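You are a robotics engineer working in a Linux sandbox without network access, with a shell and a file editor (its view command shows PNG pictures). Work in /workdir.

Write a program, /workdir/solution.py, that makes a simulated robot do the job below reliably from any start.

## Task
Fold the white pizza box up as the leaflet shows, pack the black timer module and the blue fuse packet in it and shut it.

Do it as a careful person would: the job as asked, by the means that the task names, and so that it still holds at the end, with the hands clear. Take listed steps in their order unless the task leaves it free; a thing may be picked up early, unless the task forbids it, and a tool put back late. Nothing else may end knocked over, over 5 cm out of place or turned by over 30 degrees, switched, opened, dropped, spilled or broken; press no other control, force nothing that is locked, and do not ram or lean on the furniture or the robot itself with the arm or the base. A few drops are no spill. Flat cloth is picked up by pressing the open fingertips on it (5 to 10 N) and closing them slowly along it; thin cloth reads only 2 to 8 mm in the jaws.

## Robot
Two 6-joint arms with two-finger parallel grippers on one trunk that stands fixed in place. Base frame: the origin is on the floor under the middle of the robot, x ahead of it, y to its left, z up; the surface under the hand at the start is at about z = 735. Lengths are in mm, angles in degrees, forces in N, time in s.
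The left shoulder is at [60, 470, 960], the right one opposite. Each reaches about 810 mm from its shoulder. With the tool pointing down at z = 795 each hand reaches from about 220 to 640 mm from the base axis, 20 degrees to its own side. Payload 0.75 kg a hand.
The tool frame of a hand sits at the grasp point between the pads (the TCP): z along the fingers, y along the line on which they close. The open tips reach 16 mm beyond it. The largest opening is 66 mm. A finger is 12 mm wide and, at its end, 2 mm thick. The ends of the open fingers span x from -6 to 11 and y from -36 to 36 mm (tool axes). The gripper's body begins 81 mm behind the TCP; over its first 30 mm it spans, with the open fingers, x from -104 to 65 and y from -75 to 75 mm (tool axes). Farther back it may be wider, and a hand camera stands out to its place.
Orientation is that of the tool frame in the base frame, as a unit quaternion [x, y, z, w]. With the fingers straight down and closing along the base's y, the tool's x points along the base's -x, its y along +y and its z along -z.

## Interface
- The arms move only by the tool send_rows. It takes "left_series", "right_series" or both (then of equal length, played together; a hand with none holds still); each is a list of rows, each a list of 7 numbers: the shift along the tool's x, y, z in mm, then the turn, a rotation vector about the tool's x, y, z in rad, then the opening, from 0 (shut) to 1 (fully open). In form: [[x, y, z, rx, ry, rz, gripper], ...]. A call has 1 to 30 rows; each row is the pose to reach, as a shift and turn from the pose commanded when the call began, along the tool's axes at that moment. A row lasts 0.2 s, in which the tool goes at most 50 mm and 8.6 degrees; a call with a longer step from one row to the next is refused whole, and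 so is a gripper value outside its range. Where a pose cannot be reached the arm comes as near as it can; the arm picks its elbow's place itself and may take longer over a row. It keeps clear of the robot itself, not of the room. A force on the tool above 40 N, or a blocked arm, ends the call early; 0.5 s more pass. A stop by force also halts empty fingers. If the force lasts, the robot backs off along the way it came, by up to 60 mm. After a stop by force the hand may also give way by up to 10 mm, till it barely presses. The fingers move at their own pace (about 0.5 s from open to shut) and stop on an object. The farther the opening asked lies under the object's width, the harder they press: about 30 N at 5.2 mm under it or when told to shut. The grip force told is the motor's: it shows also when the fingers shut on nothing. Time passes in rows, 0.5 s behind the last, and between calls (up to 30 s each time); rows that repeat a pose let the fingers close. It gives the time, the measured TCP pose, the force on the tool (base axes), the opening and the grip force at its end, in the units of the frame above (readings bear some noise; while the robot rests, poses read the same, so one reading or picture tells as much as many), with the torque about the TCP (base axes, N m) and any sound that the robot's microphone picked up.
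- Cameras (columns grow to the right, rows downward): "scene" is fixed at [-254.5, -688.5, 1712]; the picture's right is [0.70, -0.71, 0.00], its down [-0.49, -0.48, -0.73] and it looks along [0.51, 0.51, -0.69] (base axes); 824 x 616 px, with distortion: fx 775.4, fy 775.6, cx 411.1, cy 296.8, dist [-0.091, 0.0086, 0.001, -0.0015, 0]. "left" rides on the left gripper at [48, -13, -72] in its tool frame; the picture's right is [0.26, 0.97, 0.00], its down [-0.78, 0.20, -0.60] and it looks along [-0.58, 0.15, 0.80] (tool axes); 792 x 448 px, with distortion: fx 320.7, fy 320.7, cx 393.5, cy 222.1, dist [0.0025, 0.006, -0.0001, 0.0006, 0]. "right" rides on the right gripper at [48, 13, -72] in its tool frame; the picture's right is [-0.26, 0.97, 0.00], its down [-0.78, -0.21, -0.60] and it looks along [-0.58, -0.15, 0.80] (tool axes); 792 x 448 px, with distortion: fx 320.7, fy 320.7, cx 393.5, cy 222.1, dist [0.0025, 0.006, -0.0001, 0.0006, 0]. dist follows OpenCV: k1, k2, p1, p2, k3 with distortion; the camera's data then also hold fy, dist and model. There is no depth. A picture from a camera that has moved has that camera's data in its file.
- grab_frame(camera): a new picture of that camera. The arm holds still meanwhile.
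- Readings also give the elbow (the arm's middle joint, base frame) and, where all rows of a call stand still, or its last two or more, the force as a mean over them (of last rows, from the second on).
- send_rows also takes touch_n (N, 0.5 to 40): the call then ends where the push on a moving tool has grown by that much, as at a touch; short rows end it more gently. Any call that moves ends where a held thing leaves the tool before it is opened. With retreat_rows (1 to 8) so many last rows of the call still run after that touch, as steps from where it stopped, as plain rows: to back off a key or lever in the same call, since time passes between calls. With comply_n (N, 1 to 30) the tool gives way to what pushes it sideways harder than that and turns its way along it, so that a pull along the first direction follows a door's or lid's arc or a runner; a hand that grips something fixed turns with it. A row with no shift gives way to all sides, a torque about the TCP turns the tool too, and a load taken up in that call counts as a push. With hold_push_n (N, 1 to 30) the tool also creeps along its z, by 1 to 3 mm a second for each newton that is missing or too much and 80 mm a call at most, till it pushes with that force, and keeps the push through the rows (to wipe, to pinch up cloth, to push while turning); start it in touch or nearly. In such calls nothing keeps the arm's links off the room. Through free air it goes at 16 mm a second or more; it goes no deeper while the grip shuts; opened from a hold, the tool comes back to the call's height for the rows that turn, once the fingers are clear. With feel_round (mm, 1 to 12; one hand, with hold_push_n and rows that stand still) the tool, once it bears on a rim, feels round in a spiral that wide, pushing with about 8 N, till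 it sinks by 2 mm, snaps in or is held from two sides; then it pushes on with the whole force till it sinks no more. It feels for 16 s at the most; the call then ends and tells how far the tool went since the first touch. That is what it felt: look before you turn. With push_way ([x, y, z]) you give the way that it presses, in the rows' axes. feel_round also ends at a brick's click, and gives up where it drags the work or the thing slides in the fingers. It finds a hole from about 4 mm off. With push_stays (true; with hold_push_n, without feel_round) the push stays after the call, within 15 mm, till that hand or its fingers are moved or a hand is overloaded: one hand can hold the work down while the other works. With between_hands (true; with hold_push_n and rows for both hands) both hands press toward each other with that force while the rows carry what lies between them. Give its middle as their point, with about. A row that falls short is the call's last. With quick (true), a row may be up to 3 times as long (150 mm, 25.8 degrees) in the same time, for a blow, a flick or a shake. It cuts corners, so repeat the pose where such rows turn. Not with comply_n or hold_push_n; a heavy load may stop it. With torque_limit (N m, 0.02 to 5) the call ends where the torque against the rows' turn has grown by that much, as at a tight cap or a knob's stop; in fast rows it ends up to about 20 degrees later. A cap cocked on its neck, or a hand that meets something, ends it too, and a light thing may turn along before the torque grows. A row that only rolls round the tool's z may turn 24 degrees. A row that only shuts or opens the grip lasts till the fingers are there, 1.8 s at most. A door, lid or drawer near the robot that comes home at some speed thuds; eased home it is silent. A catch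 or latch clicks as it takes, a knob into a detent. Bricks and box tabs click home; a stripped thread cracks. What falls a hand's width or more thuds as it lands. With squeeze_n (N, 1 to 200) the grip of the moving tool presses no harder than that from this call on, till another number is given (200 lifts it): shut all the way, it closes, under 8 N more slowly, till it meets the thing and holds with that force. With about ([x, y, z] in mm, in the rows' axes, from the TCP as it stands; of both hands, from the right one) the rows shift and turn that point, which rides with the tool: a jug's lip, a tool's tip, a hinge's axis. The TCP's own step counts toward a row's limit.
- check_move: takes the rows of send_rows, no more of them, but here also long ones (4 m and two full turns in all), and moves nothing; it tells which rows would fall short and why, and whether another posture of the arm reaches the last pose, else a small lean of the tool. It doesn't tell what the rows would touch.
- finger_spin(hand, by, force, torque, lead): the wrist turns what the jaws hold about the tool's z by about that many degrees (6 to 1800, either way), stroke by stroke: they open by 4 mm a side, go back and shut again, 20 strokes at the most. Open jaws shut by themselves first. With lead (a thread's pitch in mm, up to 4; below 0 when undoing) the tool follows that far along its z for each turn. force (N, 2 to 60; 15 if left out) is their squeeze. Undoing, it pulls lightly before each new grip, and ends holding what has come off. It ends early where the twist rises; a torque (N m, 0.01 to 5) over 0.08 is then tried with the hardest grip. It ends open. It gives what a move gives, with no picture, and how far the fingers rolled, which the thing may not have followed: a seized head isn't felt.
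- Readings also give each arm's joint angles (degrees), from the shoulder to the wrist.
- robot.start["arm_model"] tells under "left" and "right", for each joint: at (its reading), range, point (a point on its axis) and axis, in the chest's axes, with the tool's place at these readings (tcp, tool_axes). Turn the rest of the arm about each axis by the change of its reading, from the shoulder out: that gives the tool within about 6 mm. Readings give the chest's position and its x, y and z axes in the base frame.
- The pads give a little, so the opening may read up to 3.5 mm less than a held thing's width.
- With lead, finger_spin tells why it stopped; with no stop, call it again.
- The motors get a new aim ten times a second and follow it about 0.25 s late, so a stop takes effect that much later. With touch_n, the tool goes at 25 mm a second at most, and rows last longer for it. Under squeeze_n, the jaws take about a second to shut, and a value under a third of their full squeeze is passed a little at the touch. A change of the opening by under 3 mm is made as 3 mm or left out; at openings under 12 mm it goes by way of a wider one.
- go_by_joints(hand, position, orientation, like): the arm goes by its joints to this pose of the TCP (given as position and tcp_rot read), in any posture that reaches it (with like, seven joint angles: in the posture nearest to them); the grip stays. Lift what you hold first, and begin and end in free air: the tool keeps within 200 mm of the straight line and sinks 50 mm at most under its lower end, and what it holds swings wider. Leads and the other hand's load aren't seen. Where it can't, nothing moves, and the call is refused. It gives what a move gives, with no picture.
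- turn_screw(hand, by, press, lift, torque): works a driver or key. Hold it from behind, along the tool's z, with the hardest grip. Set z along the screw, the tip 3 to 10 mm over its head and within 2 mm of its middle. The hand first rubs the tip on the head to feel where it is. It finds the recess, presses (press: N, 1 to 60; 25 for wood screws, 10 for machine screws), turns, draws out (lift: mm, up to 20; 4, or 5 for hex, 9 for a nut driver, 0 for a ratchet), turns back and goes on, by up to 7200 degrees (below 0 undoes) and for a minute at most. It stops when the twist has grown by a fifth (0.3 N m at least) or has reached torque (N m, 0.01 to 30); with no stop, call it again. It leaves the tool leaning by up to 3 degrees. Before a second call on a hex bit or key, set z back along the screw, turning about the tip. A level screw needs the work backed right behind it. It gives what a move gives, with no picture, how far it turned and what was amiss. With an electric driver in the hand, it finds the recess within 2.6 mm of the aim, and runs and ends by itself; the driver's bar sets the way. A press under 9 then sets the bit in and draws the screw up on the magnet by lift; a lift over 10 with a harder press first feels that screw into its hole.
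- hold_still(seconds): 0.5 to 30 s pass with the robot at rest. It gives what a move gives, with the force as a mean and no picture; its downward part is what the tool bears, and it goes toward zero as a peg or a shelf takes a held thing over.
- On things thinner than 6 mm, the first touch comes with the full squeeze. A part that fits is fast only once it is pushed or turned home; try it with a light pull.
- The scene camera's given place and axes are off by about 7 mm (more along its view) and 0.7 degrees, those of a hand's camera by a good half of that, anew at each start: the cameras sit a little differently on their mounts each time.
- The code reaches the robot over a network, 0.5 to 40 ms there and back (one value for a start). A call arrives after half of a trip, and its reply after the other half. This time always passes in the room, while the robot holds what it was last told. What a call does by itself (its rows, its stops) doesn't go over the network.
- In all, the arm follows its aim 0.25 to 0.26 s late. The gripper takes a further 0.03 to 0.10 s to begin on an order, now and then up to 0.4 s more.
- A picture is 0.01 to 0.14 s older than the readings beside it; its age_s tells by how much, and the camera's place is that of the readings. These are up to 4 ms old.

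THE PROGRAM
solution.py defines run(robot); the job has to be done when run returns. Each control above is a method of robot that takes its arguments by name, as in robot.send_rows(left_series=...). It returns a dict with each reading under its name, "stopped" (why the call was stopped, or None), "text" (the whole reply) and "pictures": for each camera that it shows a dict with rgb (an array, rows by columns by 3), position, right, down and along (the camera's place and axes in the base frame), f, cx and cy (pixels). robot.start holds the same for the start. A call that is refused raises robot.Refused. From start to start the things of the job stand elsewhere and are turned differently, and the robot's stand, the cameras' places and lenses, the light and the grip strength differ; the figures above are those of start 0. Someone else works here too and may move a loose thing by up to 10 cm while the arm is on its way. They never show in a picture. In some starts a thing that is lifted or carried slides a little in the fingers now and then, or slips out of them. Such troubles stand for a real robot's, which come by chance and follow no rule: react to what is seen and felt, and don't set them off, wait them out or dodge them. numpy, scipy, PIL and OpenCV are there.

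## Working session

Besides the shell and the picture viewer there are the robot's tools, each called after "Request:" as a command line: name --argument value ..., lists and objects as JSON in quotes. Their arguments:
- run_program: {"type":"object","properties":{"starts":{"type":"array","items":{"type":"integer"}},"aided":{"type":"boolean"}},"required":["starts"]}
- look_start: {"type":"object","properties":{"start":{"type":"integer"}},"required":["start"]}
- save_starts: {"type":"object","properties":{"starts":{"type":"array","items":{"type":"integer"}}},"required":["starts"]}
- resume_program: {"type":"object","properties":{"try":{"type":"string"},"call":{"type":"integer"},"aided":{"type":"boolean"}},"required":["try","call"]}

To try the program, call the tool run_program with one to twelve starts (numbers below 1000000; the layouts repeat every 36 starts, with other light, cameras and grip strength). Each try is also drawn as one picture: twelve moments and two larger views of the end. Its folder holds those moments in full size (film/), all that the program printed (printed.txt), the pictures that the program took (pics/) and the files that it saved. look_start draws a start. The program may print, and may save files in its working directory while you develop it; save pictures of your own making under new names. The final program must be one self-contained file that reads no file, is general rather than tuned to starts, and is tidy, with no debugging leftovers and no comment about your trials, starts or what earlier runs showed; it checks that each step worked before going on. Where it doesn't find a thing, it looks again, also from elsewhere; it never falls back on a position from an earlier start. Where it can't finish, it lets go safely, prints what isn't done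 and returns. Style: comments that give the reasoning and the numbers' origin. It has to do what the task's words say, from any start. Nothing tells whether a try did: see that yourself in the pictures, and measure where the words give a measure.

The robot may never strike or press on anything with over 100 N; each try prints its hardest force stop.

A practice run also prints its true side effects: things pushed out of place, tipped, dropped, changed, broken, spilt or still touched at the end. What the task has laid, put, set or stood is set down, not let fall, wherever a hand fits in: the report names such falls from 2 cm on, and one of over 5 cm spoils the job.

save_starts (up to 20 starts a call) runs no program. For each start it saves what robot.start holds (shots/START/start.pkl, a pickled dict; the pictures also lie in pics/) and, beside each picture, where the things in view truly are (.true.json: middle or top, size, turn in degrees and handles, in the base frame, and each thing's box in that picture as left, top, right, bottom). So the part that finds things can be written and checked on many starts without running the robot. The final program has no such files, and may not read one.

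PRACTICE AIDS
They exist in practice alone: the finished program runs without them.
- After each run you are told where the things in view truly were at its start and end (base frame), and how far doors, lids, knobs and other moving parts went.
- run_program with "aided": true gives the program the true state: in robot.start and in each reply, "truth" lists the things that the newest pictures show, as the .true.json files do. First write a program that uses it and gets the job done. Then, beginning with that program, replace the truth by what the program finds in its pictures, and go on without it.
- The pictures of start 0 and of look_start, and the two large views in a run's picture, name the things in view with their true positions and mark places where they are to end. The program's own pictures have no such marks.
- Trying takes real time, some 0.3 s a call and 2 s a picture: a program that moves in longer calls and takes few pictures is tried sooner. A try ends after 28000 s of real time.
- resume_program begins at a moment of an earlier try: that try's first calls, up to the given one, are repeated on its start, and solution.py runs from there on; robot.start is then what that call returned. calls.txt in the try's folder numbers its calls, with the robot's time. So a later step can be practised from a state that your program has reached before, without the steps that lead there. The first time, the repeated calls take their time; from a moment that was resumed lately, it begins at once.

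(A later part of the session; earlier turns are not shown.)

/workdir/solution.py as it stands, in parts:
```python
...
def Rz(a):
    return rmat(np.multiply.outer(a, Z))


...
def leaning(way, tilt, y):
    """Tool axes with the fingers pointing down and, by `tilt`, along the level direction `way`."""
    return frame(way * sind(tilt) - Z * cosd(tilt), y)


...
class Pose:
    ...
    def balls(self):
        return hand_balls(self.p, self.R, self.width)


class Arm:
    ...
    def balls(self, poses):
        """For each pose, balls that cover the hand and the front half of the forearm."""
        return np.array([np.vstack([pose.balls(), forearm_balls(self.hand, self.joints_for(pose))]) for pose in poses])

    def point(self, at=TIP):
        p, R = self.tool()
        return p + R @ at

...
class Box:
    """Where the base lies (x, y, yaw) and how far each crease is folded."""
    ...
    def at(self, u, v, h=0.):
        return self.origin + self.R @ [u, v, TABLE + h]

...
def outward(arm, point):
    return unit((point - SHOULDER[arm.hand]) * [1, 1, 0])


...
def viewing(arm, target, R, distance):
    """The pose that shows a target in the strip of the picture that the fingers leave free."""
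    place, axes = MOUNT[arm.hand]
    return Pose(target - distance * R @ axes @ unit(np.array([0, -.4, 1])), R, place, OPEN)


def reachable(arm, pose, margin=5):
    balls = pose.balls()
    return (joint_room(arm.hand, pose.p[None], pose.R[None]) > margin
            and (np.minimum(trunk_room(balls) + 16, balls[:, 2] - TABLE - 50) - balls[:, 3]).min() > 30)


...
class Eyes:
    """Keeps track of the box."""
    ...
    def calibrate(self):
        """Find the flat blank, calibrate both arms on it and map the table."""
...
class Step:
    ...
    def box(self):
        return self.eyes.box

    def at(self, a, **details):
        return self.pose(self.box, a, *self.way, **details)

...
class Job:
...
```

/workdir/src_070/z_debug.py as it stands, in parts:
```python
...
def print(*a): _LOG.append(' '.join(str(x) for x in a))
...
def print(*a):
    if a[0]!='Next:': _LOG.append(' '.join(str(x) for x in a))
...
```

View /workdir/tmp/o.png

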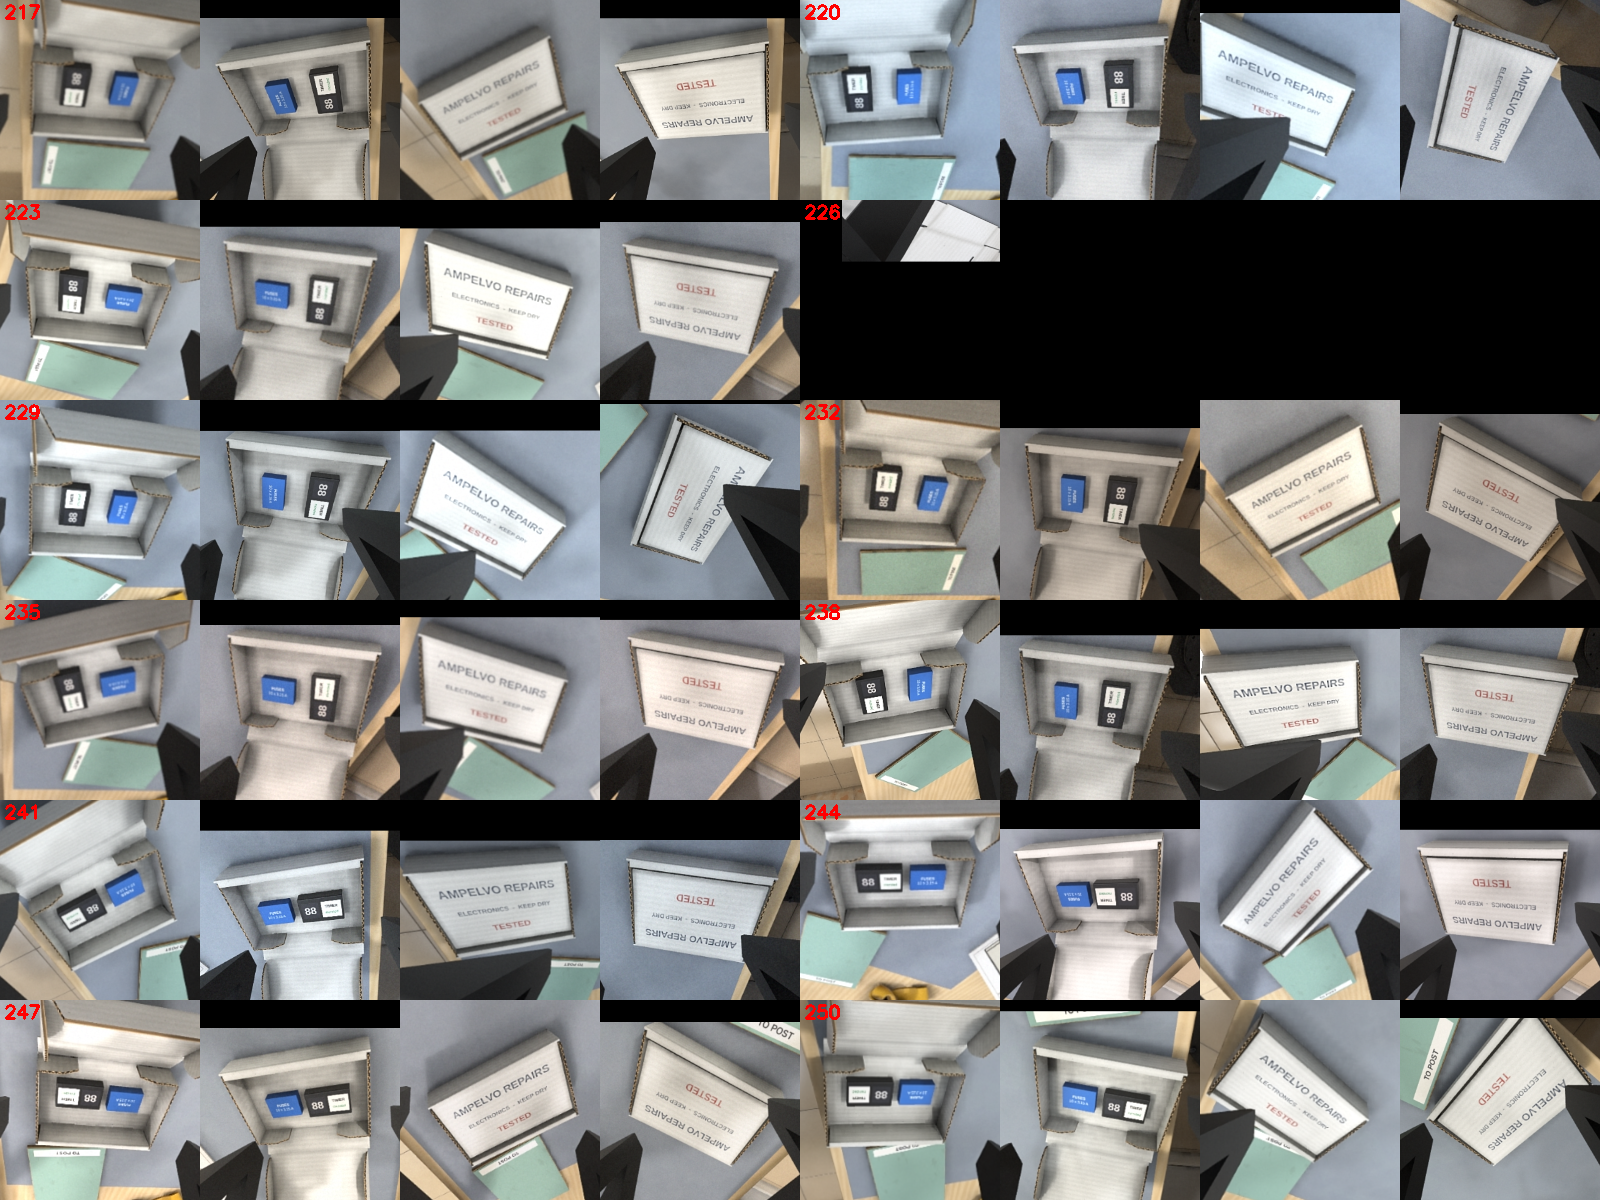

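```bash
cd /workdir && cat src/j_job.py; cat py; cat tmp/t80.py; grep -n "def joint_room" -A22 src/b_arm.py
```

```text
# ---------------------------------------------------------------- the job
def leaflet(box):
    """The stages of the job in the leaflet's order. Within a stage the first step that is missing comes next."""
    near, far = '-+' if cosd(box.place[2]) > 0 else '+-'
    s = {'-': -1, '+': 1}
    # The flap is left springy, at about 55 degrees: its push on the front wall is what keeps the lid shut.
    flap = [Tip('flap', (0, 238)), Fold('flap', [(0, 140), (0, 125), (-40, 130), (40, 130)], 97, 40, 54.)]
    wings = [*(Tip('wing' + tag, (106 * s[tag], 175), 0) for tag in (near, far)),
             *(Fold('wing' + tag, [(-u * s[tag], v) for u, v in ((20, 140), (10, 160), (-10, 130), (45, 135))], 161, 88, 97.)
               for tag in (far, near))]
    return [
        [Lift('side' + near, 'side' + far), Lift('side' + far, 'side' + near),
         *(Fold('side' + tag, [(-u * s[tag], v) for v in (0, 35, -35) for u in (15, 35)], 148, 78, 86.) for tag in (near, far))],
        [Ear('front', far), Ear('front', near)],
        [Ear('back', near), Ear('back', far)],
        [Tip('front', (0, -88)), Roll()],
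        flap,
        wings,
        # What is already folded is checked once more, since it cannot be mended with the lid up.
        [Roll(), Ear('back', near), Ear('back', far), *flap, *wings, Raise()],
        [Pack(good, u) for good, u in zip(goods(), (-33, 39))],
        [Raise(), Shut()]]


class Job:
    def __init__(self, robot):
        self.bot = Bot(robot)
        self.eyes = Eyes(self.bot)
        self.stages = leaflet(self.eyes.box)

    def attempt(self, action, *arguments):
        """Do something, and get the hands out of it if it goes wrong."""
        try:
            action(*arguments)
            return True
        except Exception as trouble:
            print('That went wrong:', trouble)
            self.let_go()
            return False

    def let_go(self):
        """Open the fingers of the hands that are down at the work and draw them back, or else straight up one by one."""
        for arms, back in ((self.bot.arms, 30), (self.bot.arms[:1], 0), (self.bot.arms[1:], 0), (self.bot.arms[:1], 0)):
            paths = [Path(arm).by(0, 4, width=min(arm.width + 14, OPEN)) for arm in arms if arm.point()[2] < TABLE + 130]
            with suppress(Trouble):
                self.bot.play([path.by(-path.end.R[:, 2] * back).by(Z * 50) for path in paths], squeeze_n=200)
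                if back:
                    return

    def look(self, result=()):
        """Each look is from somewhere else and covers 35 degrees either way. The later ones allow for a box that was spun round."""
        turns = 0, 0, 0, 65, -65, 0, 130, -130, 180
        if not any(self.attempt(self.eyes.look, dict(result), i % 5, turn) for i, turn in enumerate(turns)):
            raise Trouble('the box was not found again')

    def move_box(self, coming):
        """Bring the box to a place that suits the coming steps, in as few strokes as the arms allow."""
        eyes = self.eyes
        goal, promised = best_place(eyes.room, eyes.box, coming)
        for _ in range(12):
            off = norm(difference(PLACES[goal], eyes.box.place) * SLIDE_MM)
            if off < 8 or off < 35 and coming[0].plan(eyes)[0] > min(promised - 3, 6) and eyes.lies_well():
                return
            before, route = routes(eyes.room, eyes.box)[1], [goal]
            while before[route[-1]] >= 0:
                route.append(before[route[-1]])
            kind, moves = Draw if has_handle(eyes.box) else Slide, []
            route = [i for i in route if norm(difference(PLACES[i], eyes.box.place) * SLIDE_MM) < kind.longest] or [route[-1]]
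            for target in dict.fromkeys(route[int(part * (len(route) - 1))] for part in (0, .3, .5, .7, .85)):
                moves.append(kind(eyes.room, eyes.box, difference(PLACES[target], eyes.box.place)))
                if moves[-1].score > 4:
                    break
            move = max(moves, key=lambda m: m.score)
            if move.score < -10:
                return
            self.attempt(move.perform, eyes)
            self.look()

    def finish(self, stage, later):
        eyes, placed = self.eyes, False
        while missing := [step for step in stage if not step.done(eyes.box)]:
            step = missing[0]
            score, *plan = step.plan(eyes)
            if not placed and (score < 3 or not eyes.lies_well()):
                self.move_box(missing + later)
                placed = True
                continue
            step.tries, placed = step.tries + 1, False
            if step.tries > 7:
                raise Trouble(f'the step "{step}" did not work')
            if score > -15:
                print('Next:', step)
                self.attempt(step.perform, eyes, *plan)
                self.look(step.result)

    def work(self):
        self.eyes.calibrate()
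        self.look()
        self.stages = leaflet(self.eyes.box)
        while len(self.stages) > 1:
            self.finish(self.stages[0], sum(self.stages[1:], []))
            del self.stages[0]
        self.finish(self.stages[0], [])
        # The lid has to stay shut by itself.
        self.bot.hold(10)
        self.look()
        self.finish(self.stages[0], [])

    def missing(self):
        return dict.fromkeys(str(step) for stage in self.stages for step in stage if not step.done(self.eyes.box))


def run(robot):
    job = Job(robot)
    try:
        job.work()
        print('The box is folded, packed and shut.')
    except Exception as trouble:
        job.let_go()
        print(f'Stopped, since {trouble}. Not done: {", ".join(job.missing()) or "the last check"}.')
#!/bin/bash
cd /workdir; PYTHONPATH=/workdir:$PYTHONPATH exec python3 "$@"
import sys,glob,json,cv2,numpy as np
# last look before the lid was closed, and the last look of all, for each try of a run
def crop(p,c):
    j=json.load(open(p[:-3]+'json'));im=cv2.imread(p);d=np.array(c)-j['position'];z=d@j['along']
    x,y=j['f']*(d@j['right'])/z+j['cx'],j['f']*(d@j['down'])/z+j['cy'];k=200/(j['f']*290/z)
    return cv2.warpAffine(im,np.array([[k,0,100-k*x],[0,k,100-k*y]]),(200,200))
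C=eval(sys.argv[2]);rows=[]
for s,c in C.items():
    P=sorted(glob.glob(f'runs/{sys.argv[1]}_start{s}/pics/*.png'),key=lambda p:int(p.split('/')[-1].split('_')[0]))
    r=np.hstack([crop(P[i],[*c,760]) for i in(-8,-7,-2,-1)]);cv2.putText(r,str(s),(4,18),0,.6,(0,0,255),2);rows.append(r)
if len(rows)%2: rows.append(rows[0]*0)
cv2.imwrite('tmp/o.png',np.vstack([np.hstack(rows[i:i+2]) for i in range(0,len(rows),2)]))
63:def joint_room(hand, p, R):
64-    """How far, in mm or degrees, each of an array of strokes stays inside reach and joint ranges,
65-    less a little for a wrist that has to turn far."""
66-    q, reach = solve(hand, p, R)
67-    q = np.unwrap(q, period=360, axis=-2)
68-    room = np.minimum(REACH - reach, np.minimum(q - LIMITS[0], LIMITS[1] - q).min(-1) - 8).min(-1)
69-    return np.minimum(room, AMPLE) - (np.abs(q[..., 3]) / 20 + np.abs(q[..., 5]) / 50).mean(-1)
70-
71-
72-# Balls (x, y, z, radius; tool frame) that cover the gripper's rail, motor, camera and wrist,
73-# and one finger, whose y counts from its inner face.
74-BODY = np.array([(x, y, -93, 20) for x in (-17, 17) for y in (-58, -29, 0, 29, 58)] + [
75-    (-82, 0, -120, 30), (-45, 0, -130, 22), (50, 0, -77, 22), (0, 0, -130, 30), (0, 0, -168, 32), (0, 0, -200, 36)], float)
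76-FINGER = np.array([(0, 12, -55, 24), (1, 6, -28, 16), (2, 3, -8, 11)], float)
77-
78-
79-def hand_balls(p, R, width):
80-    fingers = FINGER + [0, width / 2, 0, 0]
81-    balls = np.vstack([BODY, fingers, fingers * [1, -1, 1, 1]])
82-    balls[:, :3] = p + balls[:, :3] @ R.T
83-    return balls
84-
85-
```

```bash
cd /workdir && sed -n 1,62p src/b_arm.py; grep -n "class Arm" -A60 src/b_arm.py | head -90; cat tmp/e6.py | head -30
```

```text
# ---------------------------------------------------------------- the arms
# Link lengths and joint ranges are those of robot.start["arm_model"]; its third joint is fixed.
SHOULDER = {'left': np.array([60., 470, 960]), 'right': np.array([60., -470, 960])}
SIGN, OTHER = {'left': -1, 'right': 1}, {'left': 'right', 'right': 'left'}
UPPER_ARM, FOREARM, HAND = np.array([59.5, 0, 300]), 300., 200.
LIMITS = np.array([[-170, -100, 6, -170, 0, -170], [170, 68, 174, 170, 120, 170]])
REACH = 588.    # shoulder to wrist; nearer to the full 605 the arm can no longer press
# The hand cameras' places and axes in the tool frame, as the pictures' own data give them.
MOUNT = {'left': (np.array([48.15, -12.8, -72.4]), rmat([-31.17, -24.01, 72.39])),
         'right': (np.array([48.2, 12.83, -73.5]), rmat([-25.67, -33.43, 100.87]))}
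GIVE = np.array([.8, .25, .3, 1., .8, 3.])    # degrees that each joint yields per N m
OPEN = 66.
AMPLE = 25.    # more room than this is no better


def finger(side, width=OPEN):
    """Middle of the end of a finger's inner face, in the tool frame."""
    return np.array([3.25, side * width / 2, 15.9])


TIP = finger(0)


def low_corner(R):
    """Where the shut fingertips, 10 by 3 mm at their end, touch a level surface."""
    corners = TIP + np.array([[x, y, 0] for x in (-5, 5) for y in (-1.5, 1.5)])
    height = corners @ R[2]
    return corners[height < height.min() + .2].mean(0)


def chain(hand, q):
    """Tool position and axes for six joint angles, and each joint's axis and a point on it."""
    s, shoulder = SIGN[hand], SHOULDER[hand]
    waist, lift, bend, roll, pitch, spin = rmat(np.array([s * Z, Y, Y, s * Z, Y, s * Z]) * q[:, None])
    elbow = shoulder + waist @ lift @ UPPER_ARM
    fore = waist @ lift @ bend
    wrist = elbow + FOREARM * fore[:, 2]
    R = fore @ roll @ pitch @ spin
    axes = np.array([s * Z, waist[:, 1], waist[:, 1], s * fore[:, 2], (fore @ roll)[:, 1], s * R[:, 2]])
    return wrist + HAND * R[:, 2], R, axes, np.array([shoulder, shoulder, elbow, wrist, wrist, wrist])


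def solve(hand, p, R):
    """Elbow-up joint angles for any array of tool poses, and the reach that each needs."""
    d = p - HAND * R[..., 2] - SHOULDER[hand]
    reach, upper, kink = norm(d, axis=-1), norm(UPPER_ARM), atand(UPPER_ARM[0], UPPER_ARM[2])
    span = np.clip(reach, 50, upper + FOREARM - .5)
    waist = atand(d[..., 1], d[..., 0])
    lift = atand(np.hypot(d[..., 0], d[..., 1]), d[..., 2]) - kink
    lift -= np.degrees(np.arccos((upper ** 2 + span ** 2 - FOREARM ** 2) / (2 * upper * span)))
    bend = 180 + kink - np.degrees(np.arccos((upper ** 2 + FOREARM ** 2 - span ** 2) / (2 * upper * FOREARM)))
    cw, sw, cp, sp = (f(a)[..., None] for a in (waist, lift + bend) for f in (cosd, sind))
    out = cw * R[..., 0, :] + sw * R[..., 1, :]
    mx, my, mz = cp * out - sp * R[..., 2, :], cw * R[..., 1, :] - sw * R[..., 0, :], sp * out + cp * R[..., 2, :]
    roll, spin = atand(my[..., 2], mx[..., 2]), atand(mz[..., 1], -mz[..., 0])
    pitch = np.degrees(np.arccos(np.clip(mz[..., 2], -1, 1)))
    s = SIGN[hand]
    return np.stack([s * waist, lift, bend, s * roll, pitch, s * spin], -1), reach


115:class Arm:
116-    """One arm, commanded in true poses.
117-
118-    The readings are off by fixed errors, held in `cal`: six joint offsets, the camera mount's shift
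119-    and turn, and the shoulder's shift and tilt.
120-    """
121-
122-    def __init__(self, bot, hand):
123-        self.bot, self.hand, self.cal = bot, hand, np.zeros(17)
124-        self.forget()
125-
126-    def read(self, name):
127-        return np.array(self.bot.reply[f'{self.hand}_{name}'], float)
128-
129-    @property
130-    def q(self):
131-        return np.delete(self.read('joint angles'), 2)
132-
133-    @property
134-    def width(self):
135-        return float(self.read('grip_width'))
136-
137-    def tool(self, q=None, cal=None):
138-        """True position and axes of the tool at these joint readings."""
139-        q, cal = self.q if q is None else q, self.cal if cal is None else cal
140-        p, R = chain(self.hand, q + cal[:6])[:2]
141-        tilt, shoulder = rmat([*cal[15:], 0]), SHOULDER[self.hand]
142-        return shoulder + cal[12:15] + tilt @ (p - shoulder), tilt @ R
143-
144-    def camera(self, q=None, cal=None):
145-        cal = self.cal if cal is None else cal
146-        (p, R), (place, axes) = self.tool(q, cal), MOUNT[self.hand]
147-        return p + R @ (place + cal[6:9]), R @ rmat(cal[9:12]) @ axes
148-
149-    def balls(self, poses):
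150-        """For each pose, balls that cover the hand and the front half of the forearm."""
151-        return np.array([np.vstack([pose.balls(), forearm_balls(self.hand, self.joints_for(pose))]) for pose in poses])
152-
153-    def point(self, at=TIP):
154-        p, R = self.tool()
155-        return p + R @ at
156-
157-    def short(self):
158-        return norm(self.point(self.goal.at) - self.goal.point)
159-
160-    def joints_for(self, pose, like=None):
161-        tilt, shoulder = rmat([*self.cal[15:], 0]), SHOULDER[self.hand]
162-        q = solve(self.hand, shoulder + tilt.T @ (pose.p - self.cal[12:15] - shoulder), tilt.T @ pose.R)[0] - self.cal[:6]
163-        if like is None:
164-            return q
165-        wrists = like + wrap(np.array([q, q * [1, 1, 1, 1, -1, 1] + [0, 0, 0, 180, -2 * self.cal[4], 180]]) - like)
166-        return wrists[np.abs(wrists - like).sum(1).argmin()]
167-
168-    def aim(self, q, pose):
169-        """Joint aims that bring the soft arm to q under its weight and load, and each joint's friction lag.
170-
171-        The factors are degrees per metre of lever, fitted to the readings of moves through free air.
172-        """
173-        p, R, axes, points = chain(self.hand, q)
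174-
175-        def lever(x):
from ed import *
sub('b_arm.py','''def gaps(A, B):''','''def forearm_balls(hand, q):
    elbow, wrist = chain(hand, q)[3][2:4]
    return np.array([[*(wrist + (elbow - wrist) * t), 36] for t in (.15, .3, .45)])


def gaps(A, B):''')
between('b_arm.py','''        out = []
        for pose in poses:
            elbow''','''
    def point(''','''        return np.array([np.vstack([pose.balls(), forearm_balls(self.hand, self.joints_for(pose))]) for pose in poses])
''')
between('f_plan.py','''    def choose(self''','''

def fingertip(''','''    def forearm_room(self, place, hand, way, pick):
        """Room between the working hand at the end of its stroke and the other arm's forearm."""
        work, hold = (Box(place).placed(poses[-1]) for poses in (self.work.poses[way], self.helps[0].poses[pick]))
        forearm = forearm_balls(OTHER[hand], solve(OTHER[hand], hold.p, hold.R)[0])
        return gaps(work.balls()[None], forearm[None]).min()

    def choose(self, room, place):
        """Score, working hand, its way and the helping ways at one place. The rating knows only the hands,
        so pairs of ways are struck out till the forearm has the 20 mm that the robot's own check may ask for."""
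        for _ in range(30):
            (score,), ((hand, way, *picks),) = self.rate(room, np.array([place], float))
            if not picks or self.forearm_room(place, self.hands[hand], way, picks[0]) > 20:
                break
            self.gaps[0][way, picks[0]] = -99
        return score, self.hands[hand], self.work.ways[way], [s.ways[i] for s, i in zip(self.helps, picks)]
''')
```

```bash
cd /workdir && cat > tmp/t100.py <<'EOF'
import numpy as np, sys, time
from solution import *
class B: pass
bot=B()
class A(Arm):
    def __init__(s,hand): s.hand,s.cal=hand,np.zeros(17)
def count(arm,box,vs=(-20,110),reach=90):
    n=0
    for v, tilt, side, roll, distance in product(vs, (0, 20, 42), (-60, 0, 60), range(-150, 151, 30), (220, 330)):
        target = box.at(0, v)
        out = outward(arm, target)
        pose = viewing(arm, target, leaning(Rz(side) @ out, tilt, np.cross(Z, out)) @ Rz(roll), distance)
        near = pose.balls()[:, 0].max() < box.at(0, 50)[0] + reach
        if near and reachable(arm, pose, 10) and pose.point[2] > target[2] + distance * .7: n+=1
    return n
import glob,re
for place in [(377,115,-13),(384,119,-26),(387,120,168),(461,88,-13),(473,16,-1),(312,60,0),(330,120,0),(475,120,0),(475,120,-38),(400,160,0),(400,220,0),(475,-40,0),(312,-40,0),(475,-40,180),(400,-140,0)]:
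    print(place,[count(A(h),Box(place)) for h in('left','right')])
EOF
./py tmp/t100.py; ls shots | head -50; grep -h "truly" -r runs/070_start226/*.txt | head -2 | cut -c1-200
```

```text
(377, 115, -13) [227, 24]
(384, 119, -26) [209, 24]
(387, 120, 168) [188, 63]
(461, 88, -13) [207, 21]
(473, 16, -1) [139, 32]
(312, 60, 0) [203, 58]
(330, 120, 0) [207, 29]
(475, 120, 0) [220, 7]
(475, 120, -38) [184, 9]
(400, 160, 0) [230, 9]
(400, 220, 0) [240, 4]
(475, -40, 0) [74, 68]
(312, -40, 0) [137, 134]
(475, -40, 180) [25, 149]
(400, -140, 0) [39, 194]
0
1
10
11
12
13
14
15
16
17
18
19
2
20
21
22
23
24
25
26
27
28
29
3
30
31
32
33
34
35
4
5
6
7
8
9
```

```bash
cd /workdir && cat src/[a-y]_*.py > solution.py && cat >> solution.py <<'EOF'


def run(robot):
    import traceback
    job = Job(robot)
    fit, shot, om = Eyes.fit_arms, Eyes.shot, outline_matches
    def fit2(self, shots):
        m = fit(self, shots); print('fit', len(shots), self.box.place.round(1), np.round(m, 1)); return m
    def shot2(self, arm, doubt, boxes):
        r = shot(self, arm, doubt, boxes); print('shot', arm.hand, bool(r), self.box.place.round(1)); return r
    def om2(*a):
        r = om(*a); print('guesses', [b.place.round() for b in r]); return r
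    Eyes.fit_arms, Eyes.shot = fit2, shot2
    globals()['outline_matches'] = om2
    try:
        job.eyes.calibrate()
    except Exception:
        print(traceback.format_exc())
EOF
grep -n "def outline_matches" -A40 src/d_vision.py
```

```text
(no output)
```

Request:
run_program --starts '[226]' --aided true

```text
start 226: the program ran to its end; ended at 57 s after 27 calls; force stops 0; side effects: none; picture: runs/071_start226/film.png
truly, at the start (base frame, mm): white pizza box middle [377.0, 115.0, 736.0], turned -13.0 degrees; black timer module middle [384.0, -226.0, 752.0], turned -32.0 degrees; white pizza box inside top [377.0, 116.0, 738.0], turned -13.0 degrees; blue fuse packet middle [342.0, -294.0, 752.0], turned -32.0 degrees; white pizza box front wall middle [358.0, 33.0, 736.0], turned to -0.0 degrees (shut 90.0, open 0.0); white pizza box wall top middle [352.0, 9.0, 736.0], turned to -0.0 degrees (shut 90.0, open 0.0); white pizza box left side middle [267.0, 140.0, 736.0], turned to 0.0 degrees (shut 90.0, open 0.0); white pizza box inner wall middle [347.0, -15.0, 736.0], turned to 0.0 degrees (shut 90.0, open 0.0); white pizza box left front ear middle [248.0, 57.0, 736.0], turned to -0.0 degrees (shut 90.0, open 0.0); white pizza box back wall middle [396.0, 196.0, 736.0], turned to -0.0 degrees (shut 90.0, open 0.0); white pizza box right side middle [487.0, 89.0, 736.0], turned to 0.0 degrees (shut 90.0, open 0.0); white pizza box left back ear middle [285.0, 220.0, 736.0], turned to 0.0 degrees (shut 90.0, open 0.0); white pizza box right front ear middle [468.0, 6.0, 736.0], turned to -0.0 degrees (shut 90.0, open 0.0); white pizza box right back ear middle [505.0, 170.0, 736.0], turned to 0.0 degrees (shut 90.0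, open 0.0); small goods board middle [360.0, -264.0, 739.0], turned -32.0 degrees; white pizza box lid middle [413.0, 272.0, 736.0], turned to -0.0 degrees (shut 90.0, open 0.0)
truly, at the end (base frame, mm): white pizza box middle [377.0, 115.0, 736.0], turned -13.0 degrees; black timer module middle [384.0, -226.0, 752.0], turned -32.0 degrees; blue fuse packet middle [342.0, -294.0, 752.0], turned -32.0 degrees; small goods board middle [360.0, -264.0, 739.0], turned -32.0 degrees; white pizza box lid flap middle [430.0, 343.0, 736.0], turned to 0.0 degrees (shut 90.0, open 0.0); white pizza box lid middle [413.0, 272.0, 736.0], turned to -0.0 degrees (shut 90.0, open 0.0); white pizza box back wall middle [396.0, 196.0, 736.0], turned to -0.0 degrees (shut 90.0, open 0.0); yellow towel middle [559.0, -387.0, 759.0], its own corners [[577.0, -303.0, 738.0], [633.0, -393.0, 740.0], [591.0, -537.0, 748.0], [582.0, -322.0, 775.0]], 24% lying open; white pizza box left side middle [267.0, 140.0, 736.0], turned to 0.0 degrees (shut 90.0, open 0.0); white pizza box right lid wing middle [514.0, 251.0, 736.0], turned to 0.0 degrees (shut 90.0, open 0.0); white pizza box right back ear middle [505.0, 170.0, 736.0], turned to 0.0 degrees (shut 90.0, open 0.0); blue t-shirt middle [576.0, 567.0, 781.0], its own corners (two of the hem, then the upper outer ends) [[619.0, 665.0, 737.0], [600.0, 633.0, 736.0], [536.0, 664.0, 766.0], [550.0, 663.0, 739.0]], the middle of its top edge [555.0, 508.0, 814.0], 12% lying open; white pizza box left front ear middle [248.0, 57.0, 736.0], turned to -0.0 degrees (shut 90.0, open 0.0); white pizza box right side middle [487.0, 89.0, 736.0], turned to 0.0 degrees (shut 90.0, open 0.0); white pizza box front wall middle [358.0, 33.0, 736.0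], turned to -0.0 degrees (shut 90.0, open 0.0); white pizza box inner wall middle [347.0, -15.0, 736.0], turned to 0.0 degrees (shut 90.0, open 0.0)
truly, parts that move: white pizza box front wall turns from 90 (shut) to 0 (open) degrees: -0 at the start, -0 to -0 on the way, -0 at the end; white pizza box wall top turns from 90 (shut) to 0 (open) degrees: -0 at the start, -0 to -0 on the way, -0 at the end; white pizza box left side turns from 90 (shut) to 0 (open) degrees: 0 at the start, 0 to 0 on the way, 0 at the end; white pizza box inner wall turns from 90 (shut) to 0 (open) degrees: 0 at the start, 0 to 0 on the way, 0 at the end; white pizza box left front ear turns from 90 (shut) to 0 (open) degrees: -0 at the start, -0 to -0 on the way, -0 at the end; white pizza box back wall turns from 90 (shut) to 0 (open) degrees: -0 at the start, -0 to -0 on the way, -0 at the end; white pizza box right side turns from 90 (shut) to 0 (open) degrees: 0 at the start, 0 to 0 on the way, 0 at the end; white pizza box left back ear turns from 90 (shut) to 0 (open) degrees: 0 at the start, 0 to 0 on the way, 0 at the end
guesses [array([800., 216., 172.]), array([784., 128.,  -8.]), array([472., 144., 128.])]
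guesses [array([ 776.,  152., -176.]), array([800.,  28.,  24.]), array([788.,  68., -20.])]
shot left False [800. 216. 172.]
guesses [array([796.,  -8.,  16.]), array([ 760.,   92., -172.]), array([ 716.,   68., -116.])]
shot left False [800. 216. 172.]
guesses [array([ 780.,    4., -168.]), array([800., -92.,   4.]), array([796.,  20., -80.])]
shot left False [800. 216. 172.]
guesses [array([804., 168., -28.]), array([800., 116.,  32.]), array([860., 240., 144.])]
shot left False [800. 216. 172.]
guesses [array([800., 160., -68.]), array([800., 172., 120.]), array([ 804.,  172., -164.])]
shot left False [800. 216. 172.]
guesses [array([780., 144., -12.]), array([848., 224., 152.]), array([ 780.,  236., -164.])]
shot left False [800. 216. 172.]
guesses [array([812., 172., -88.]), array([ 796.,  172., -168.]), array([896., 164.,  80.])]
shot left False [800. 216. 172.]
guesses [array([816., 168., -88.]), array([ 796.,  176., -172.]), array([896., 164.,  80.])]
shot left False [800. 216. 172.]
guesses [array([812., 168., -88.]), array([ 796.,  176., -172.]), array([896., 164.,  80.])]
shot left False [800. 216. 172.]
guesses [array([812., 168., -88.]), array([ 796.,  176., -172.]), array([896., 164.,  80.])]
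shot left False [800. 216. 172.]
Traceback (most recent call last):
  File "solution.py", line 2239, in run
    job.eyes.calibrate()
    ~~~~~~~~~~~~~~~~~~^^
  File "solution.py", line 1177, in calibrate
    for pose in [self.lookouts(self.box)[arm], *self.calibration_poses(arm, 9)]:
                                                ~~~~~~~~~~~~~~~~~~~~~~^^^^^^^^
  File "solution.py", line 1129, in calibration_poses
    q = np.array([arm.joints_for(pose) for pose in poses]) * [3, 2, 2, 1, 1.5, .6]
        ~~~~~~~~~~~~~~~~~~~~~~~~~~~~~~~~~~~~~~~~~~~~~~~~~~~^~~~~~~~~~~~~~~~~~~~~~~
ValueError: operands could not be broadcast together with shapes (0,) (6,)
```

```bash
cd /workdir && grep -n "def outline_matches" -B22 -A45 src/e_room.py; sed -n 245,300p src/d_vision.py; python3 -c "
import cv2,numpy as np
a=cv2.imread('runs/071_start226/pics/004_scene.png');b=cv2.imread('runs/071_start226/pics/006_left.png')
b=cv2.copyMakeBorder(b,0,a.shape[0]-b.shape[0],0,0,0);cv2.imwrite('tmp/o.png',np.hstack([a,b]))"
```

```text
10-def from_above(view, height, cells=MAP):
11-    """The colours that a view shows on a level plane, and where it shows that plane steeply enough."""
12-    points = np.insert(cells, 2, TABLE + height, axis=-1)
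13-    pixels = view.project(points)
14-    colour = cv2.remap(cv2.GaussianBlur(view.rgb, (0, 0), 1), np.float32(pixels), None, cv2.INTER_LINEAR)
15-    inside = ((pixels > 0) & (pixels < view.rgb.shape[1::-1])).all(-1) & (unit(view.p - points)[..., 2] > .4)
16-    return colour, inside & ((points - view.p) @ view.R[:, 2] > 0), view.sees(pixels)
17-
18-
19-def footprint(box, shape=MAP.shape[:2], corner=MAP[0, 0]):
20-    """Map of the cells under a box."""
21-    cells = np.zeros(shape, np.uint8)
22-    for name, R, t in zip(NAMES, *box.frames()):
23-        outline = ((t + np.array(PANELS[name][3]) @ R[:, :2].T)[:, :2] - corner) / CELL
24-        cv2.fillPoly(cells, [np.int32(outline[:, ::-1] * 16)], 1, shift=4)
25-    return cells
26-
27-
28-def grown(cells, by):
29-    return distance_transform_edt(cells == 0) * CELL <= by
30-
31-
32:def outline_matches(view, box):
33-    """Likely places of a box anywhere on the table, best first: white inside its outline, not around it."""
34-    colour, inside, clear = from_above(view, CARD)
35-    least = colour.min(2)
36-    white = np.float32(np.clip((least / np.percentile(least[inside], 97) - .76) * 8, -1, 1) * inside * clear)
37-    found = []
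38-    for yaw in range(-180, 180, 4):
39-        shape = footprint(box.but(place=(0, 0, yaw)), (151, 151), -75 * CELL)
40-        ring = grown(shape, 28) & (shape == 0)
41-        score = cv2.filter2D(white, -1, np.float32(shape / shape.sum() - ring / ring.sum()), borderType=cv2.BORDER_CONSTANT)
42-        found.append((score.max(), *MAP.reshape(-1, 2)[score.argmax()], yaw))
43-    best = []
44-    for _, *place in sorted(found, reverse=True):
45-        if all(abs(wrap(place[2] - other.place[2])) > 40 for other in best):
46-            best.append(box.but(place=place))
47-    return best[:3]
48-
49-
50-class Room:
51-    """Where the table begins and what stands on it, from calibrated views of the flat blank."""
52-
53-    def __init__(self, views, box):
54-        blank = grown(footprint(box), 8)
55-        ring = grown(blank, 24) & ~blank
56-        seen, mat, wood, green = np.zeros((4, *blank.shape))
57-        for view in views:
58-            colour, inside, clear = from_above(view, 0)
59-            colour, clear = np.log(colour + 8), inside & clear
60-            if (ring & clear).sum() > 100:
61-                # Tints are taken against the mat beside the blank, which cancels the camera's colour cast.
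62-                r, g, b = np.moveaxis(colour - np.median(colour[ring & clear], 0), -1, 0)
63-                seen += clear
64-                mat += clear & (np.abs(r - b) < .11) & (np.abs(2 * g - r - b) < .11) & (g < .3)
65-                wood += clear & (r - b > .35) & (r > g) & (r - b < .9)
66-                green += clear & (2 * g - r - b > .2) & (g > r)
67-        mat, wood, green = (votes > seen * .5 for votes in (mat, wood, green))
68-        mat = cv2.morphologyEx(np.uint8(mat), cv2.MORPH_OPEN, np.ones((3, 3), np.uint8)) > 0
69-        labels = cv2.connectedComponents(np.uint8(mat | blank))[1]
70-        mat &= labels == labels[blank][0]
71-        # The mat begins a centimetre behind the table's edge; the blank hides some of that line.
72-        first = mat.argmax(0)
73-        usable = mat.any(0) & ~blank[first - 2, np.arange(len(first))] & (seen[first - 2, np.arange(len(first))] > 0)
74-        if usable.sum() < 20:
75-            raise Trouble('the edge of the table was not seen')
76-        self.line = least_squares(lambda c: np.polyval(c, MAP_Y[usable]) - MAP_X[first[usable]],
77-                                  [0, np.percentile(MAP_X[first[usable]], 30)], loss='cauchy', f_scale=3).x
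        for name in sorted(set(names) - set(box.locked()), key=NAMES.index):
            box = search_crease(views, box, name, price)
        box = refine(views, box, {**dict.fromkeys(NAMES, 2.5), **dict.fromkeys(names, 6)}, (2.5, 1.6))
        confirmed, expected = agreement(views, box)
        names = {NAMES[j] for i in np.flatnonzero((expected >= 6) & (confirmed < .5 * expected)) for j in family(i)[:-1]}
        if not names:
            break
    return box


def track(views, box, result):
    """The box that the views show, given the last one and the angles that some creases should have now.

    The search spreads out from the last place, since the box may have slipped or been moved.
    """
    shifts = np.array(list(product(range(-110, 111, 55), range(-110, 111, 55), (0, -22, 22))))
    shifts, found = shifts[np.argsort(norm(shifts * [1, 1, 2], axis=1))], []

    def share(candidate):
        confirmed, expected = (n.sum() for n in agreement(views, candidate))
        return confirmed / max(expected, 50)
    for group in (shifts[:1], shifts[1:19], shifts[19:]):
        guesses = [refine(views, search_place(views, box.but(angles, box.place + shift), 36, 13, 2.5), dict.fromkeys(result, 8), (4, 3, 2))
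                   for shift in group for angles in ([result, {}] if result else [{}])]
        for guess in sorted(guesses, key=share, reverse=True)[:2]:
            found.append(fit_creases(views, guess, result))
        if max(map(share, found)) > .75:
            break
    best = max(found, key=lambda candidate: merit(views, candidate))
    # The shut box shows mostly thin edges, of which fewer are confirmed.
    return best.but(place=(*best.place[:2], wrap(best.place[2]))) if share(best) > (.5 if best.shut else .6) else None
```

View /workdir/tmp/o.png

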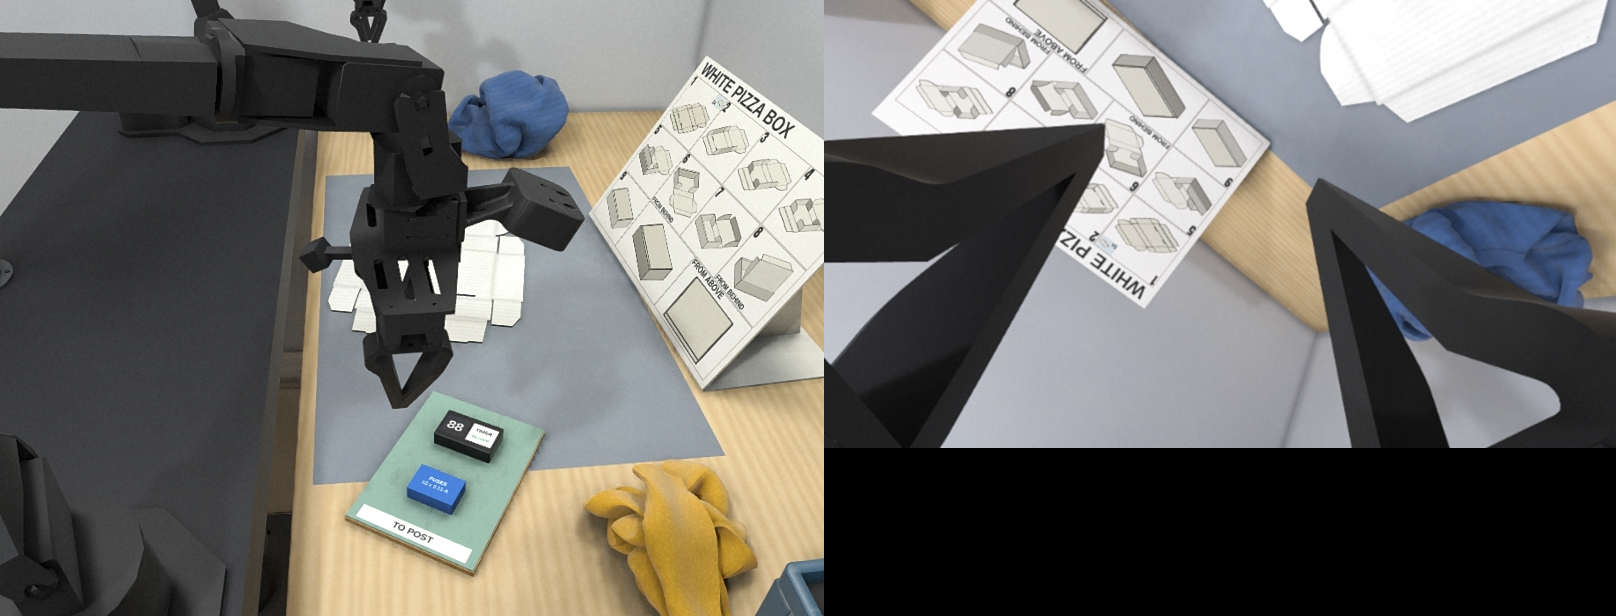

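```bash
cd /workdir && sed -n 1,9p src/e_room.py; sed -n 77,110p src/e_room.py; ls runs | wc -l; ls runs/*/pics/004_scene.png | wc -l; df -h /workdir | tail -1
```

```text
# ---------------------------------------------------------------- the table and what is on it
CELL = 4.
MAP_X, MAP_Y = np.arange(100, 900, CELL), np.arange(-560, 560, CELL)
MAP = np.stack(np.meshgrid(MAP_X, MAP_Y, indexing='ij'), -1)
TRUNK_X, TRUNK_Z = 180., 838.    # front and top of the robot's own trunk


                                  [0, np.percentile(MAP_X[first[usable]], 30)], loss='cauchy', f_scale=3).x
        taken = ~(mat | wood | blank) & (seen > 0) & (self.on_table(MAP) > 20)
        taken = cv2.morphologyEx(np.uint8(taken), cv2.MORPH_OPEN, np.ones((5, 5), np.uint8)) > 0
        self.board = np.median(MAP[green & taken], 0) if (green & taken).sum() > 50 else None
        low = np.zeros_like(taken) if self.board is None else norm(MAP - self.board, axis=-1) < 190
        self.to_any, self.to_tall = (distance_transform_edt(~cells) * CELL for cells in (taken, taken & ~low))

    def on_table(self, points):
        """How far points lie behind the table's front edge."""
        return points[..., 0] - np.polyval(self.line, points[..., 1])

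    def look_up(self, distances, points):
        cell = np.clip((points[..., :2] - MAP[0, 0]) / CELL + .5, 0, np.array(distances.shape) - 1).astype(int)
        return distances[cell[..., 0], cell[..., 1]]

    def card_room(self, points):
        """How far points of the card keep from other things and from the robot."""
        return np.minimum(self.look_up(self.to_any, points), points[..., 0] - TRUNK_X).min(-1)

    def hand_room(self, centres, radii):
        """The same for the balls of a hand, which may pass over the board and its goods (26 mm high)."""
        low = np.maximum(self.look_up(self.to_any, centres), centres[..., 2] - TABLE - 26)
        return (np.minimum(np.minimum(low, self.look_up(self.to_tall, centres) + 15), trunk_room(centres)) - radii).min(-1)


def trunk_room(points):
    """Distance from the trunk, less the 14 mm that the robot's own check keeps from it and the 6 mm
    by which a pressing hand is commanded beyond its place."""
    return np.hypot(np.maximum(points[..., 0] - TRUNK_X, 0), np.maximum(points[..., 2] - TRUNK_Z, 0)) - 20


def detail(image):
    """What is left of a picture in cells of 1 mm without its broad shading."""
    return cv2.GaussianBlur(np.float32(image), (0, 0), 1.5) - cv2.GaussianBlur(np.float32(image), (0, 0), 6)
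177
108
/dev/vda        252G   12G   70G  15% /
```

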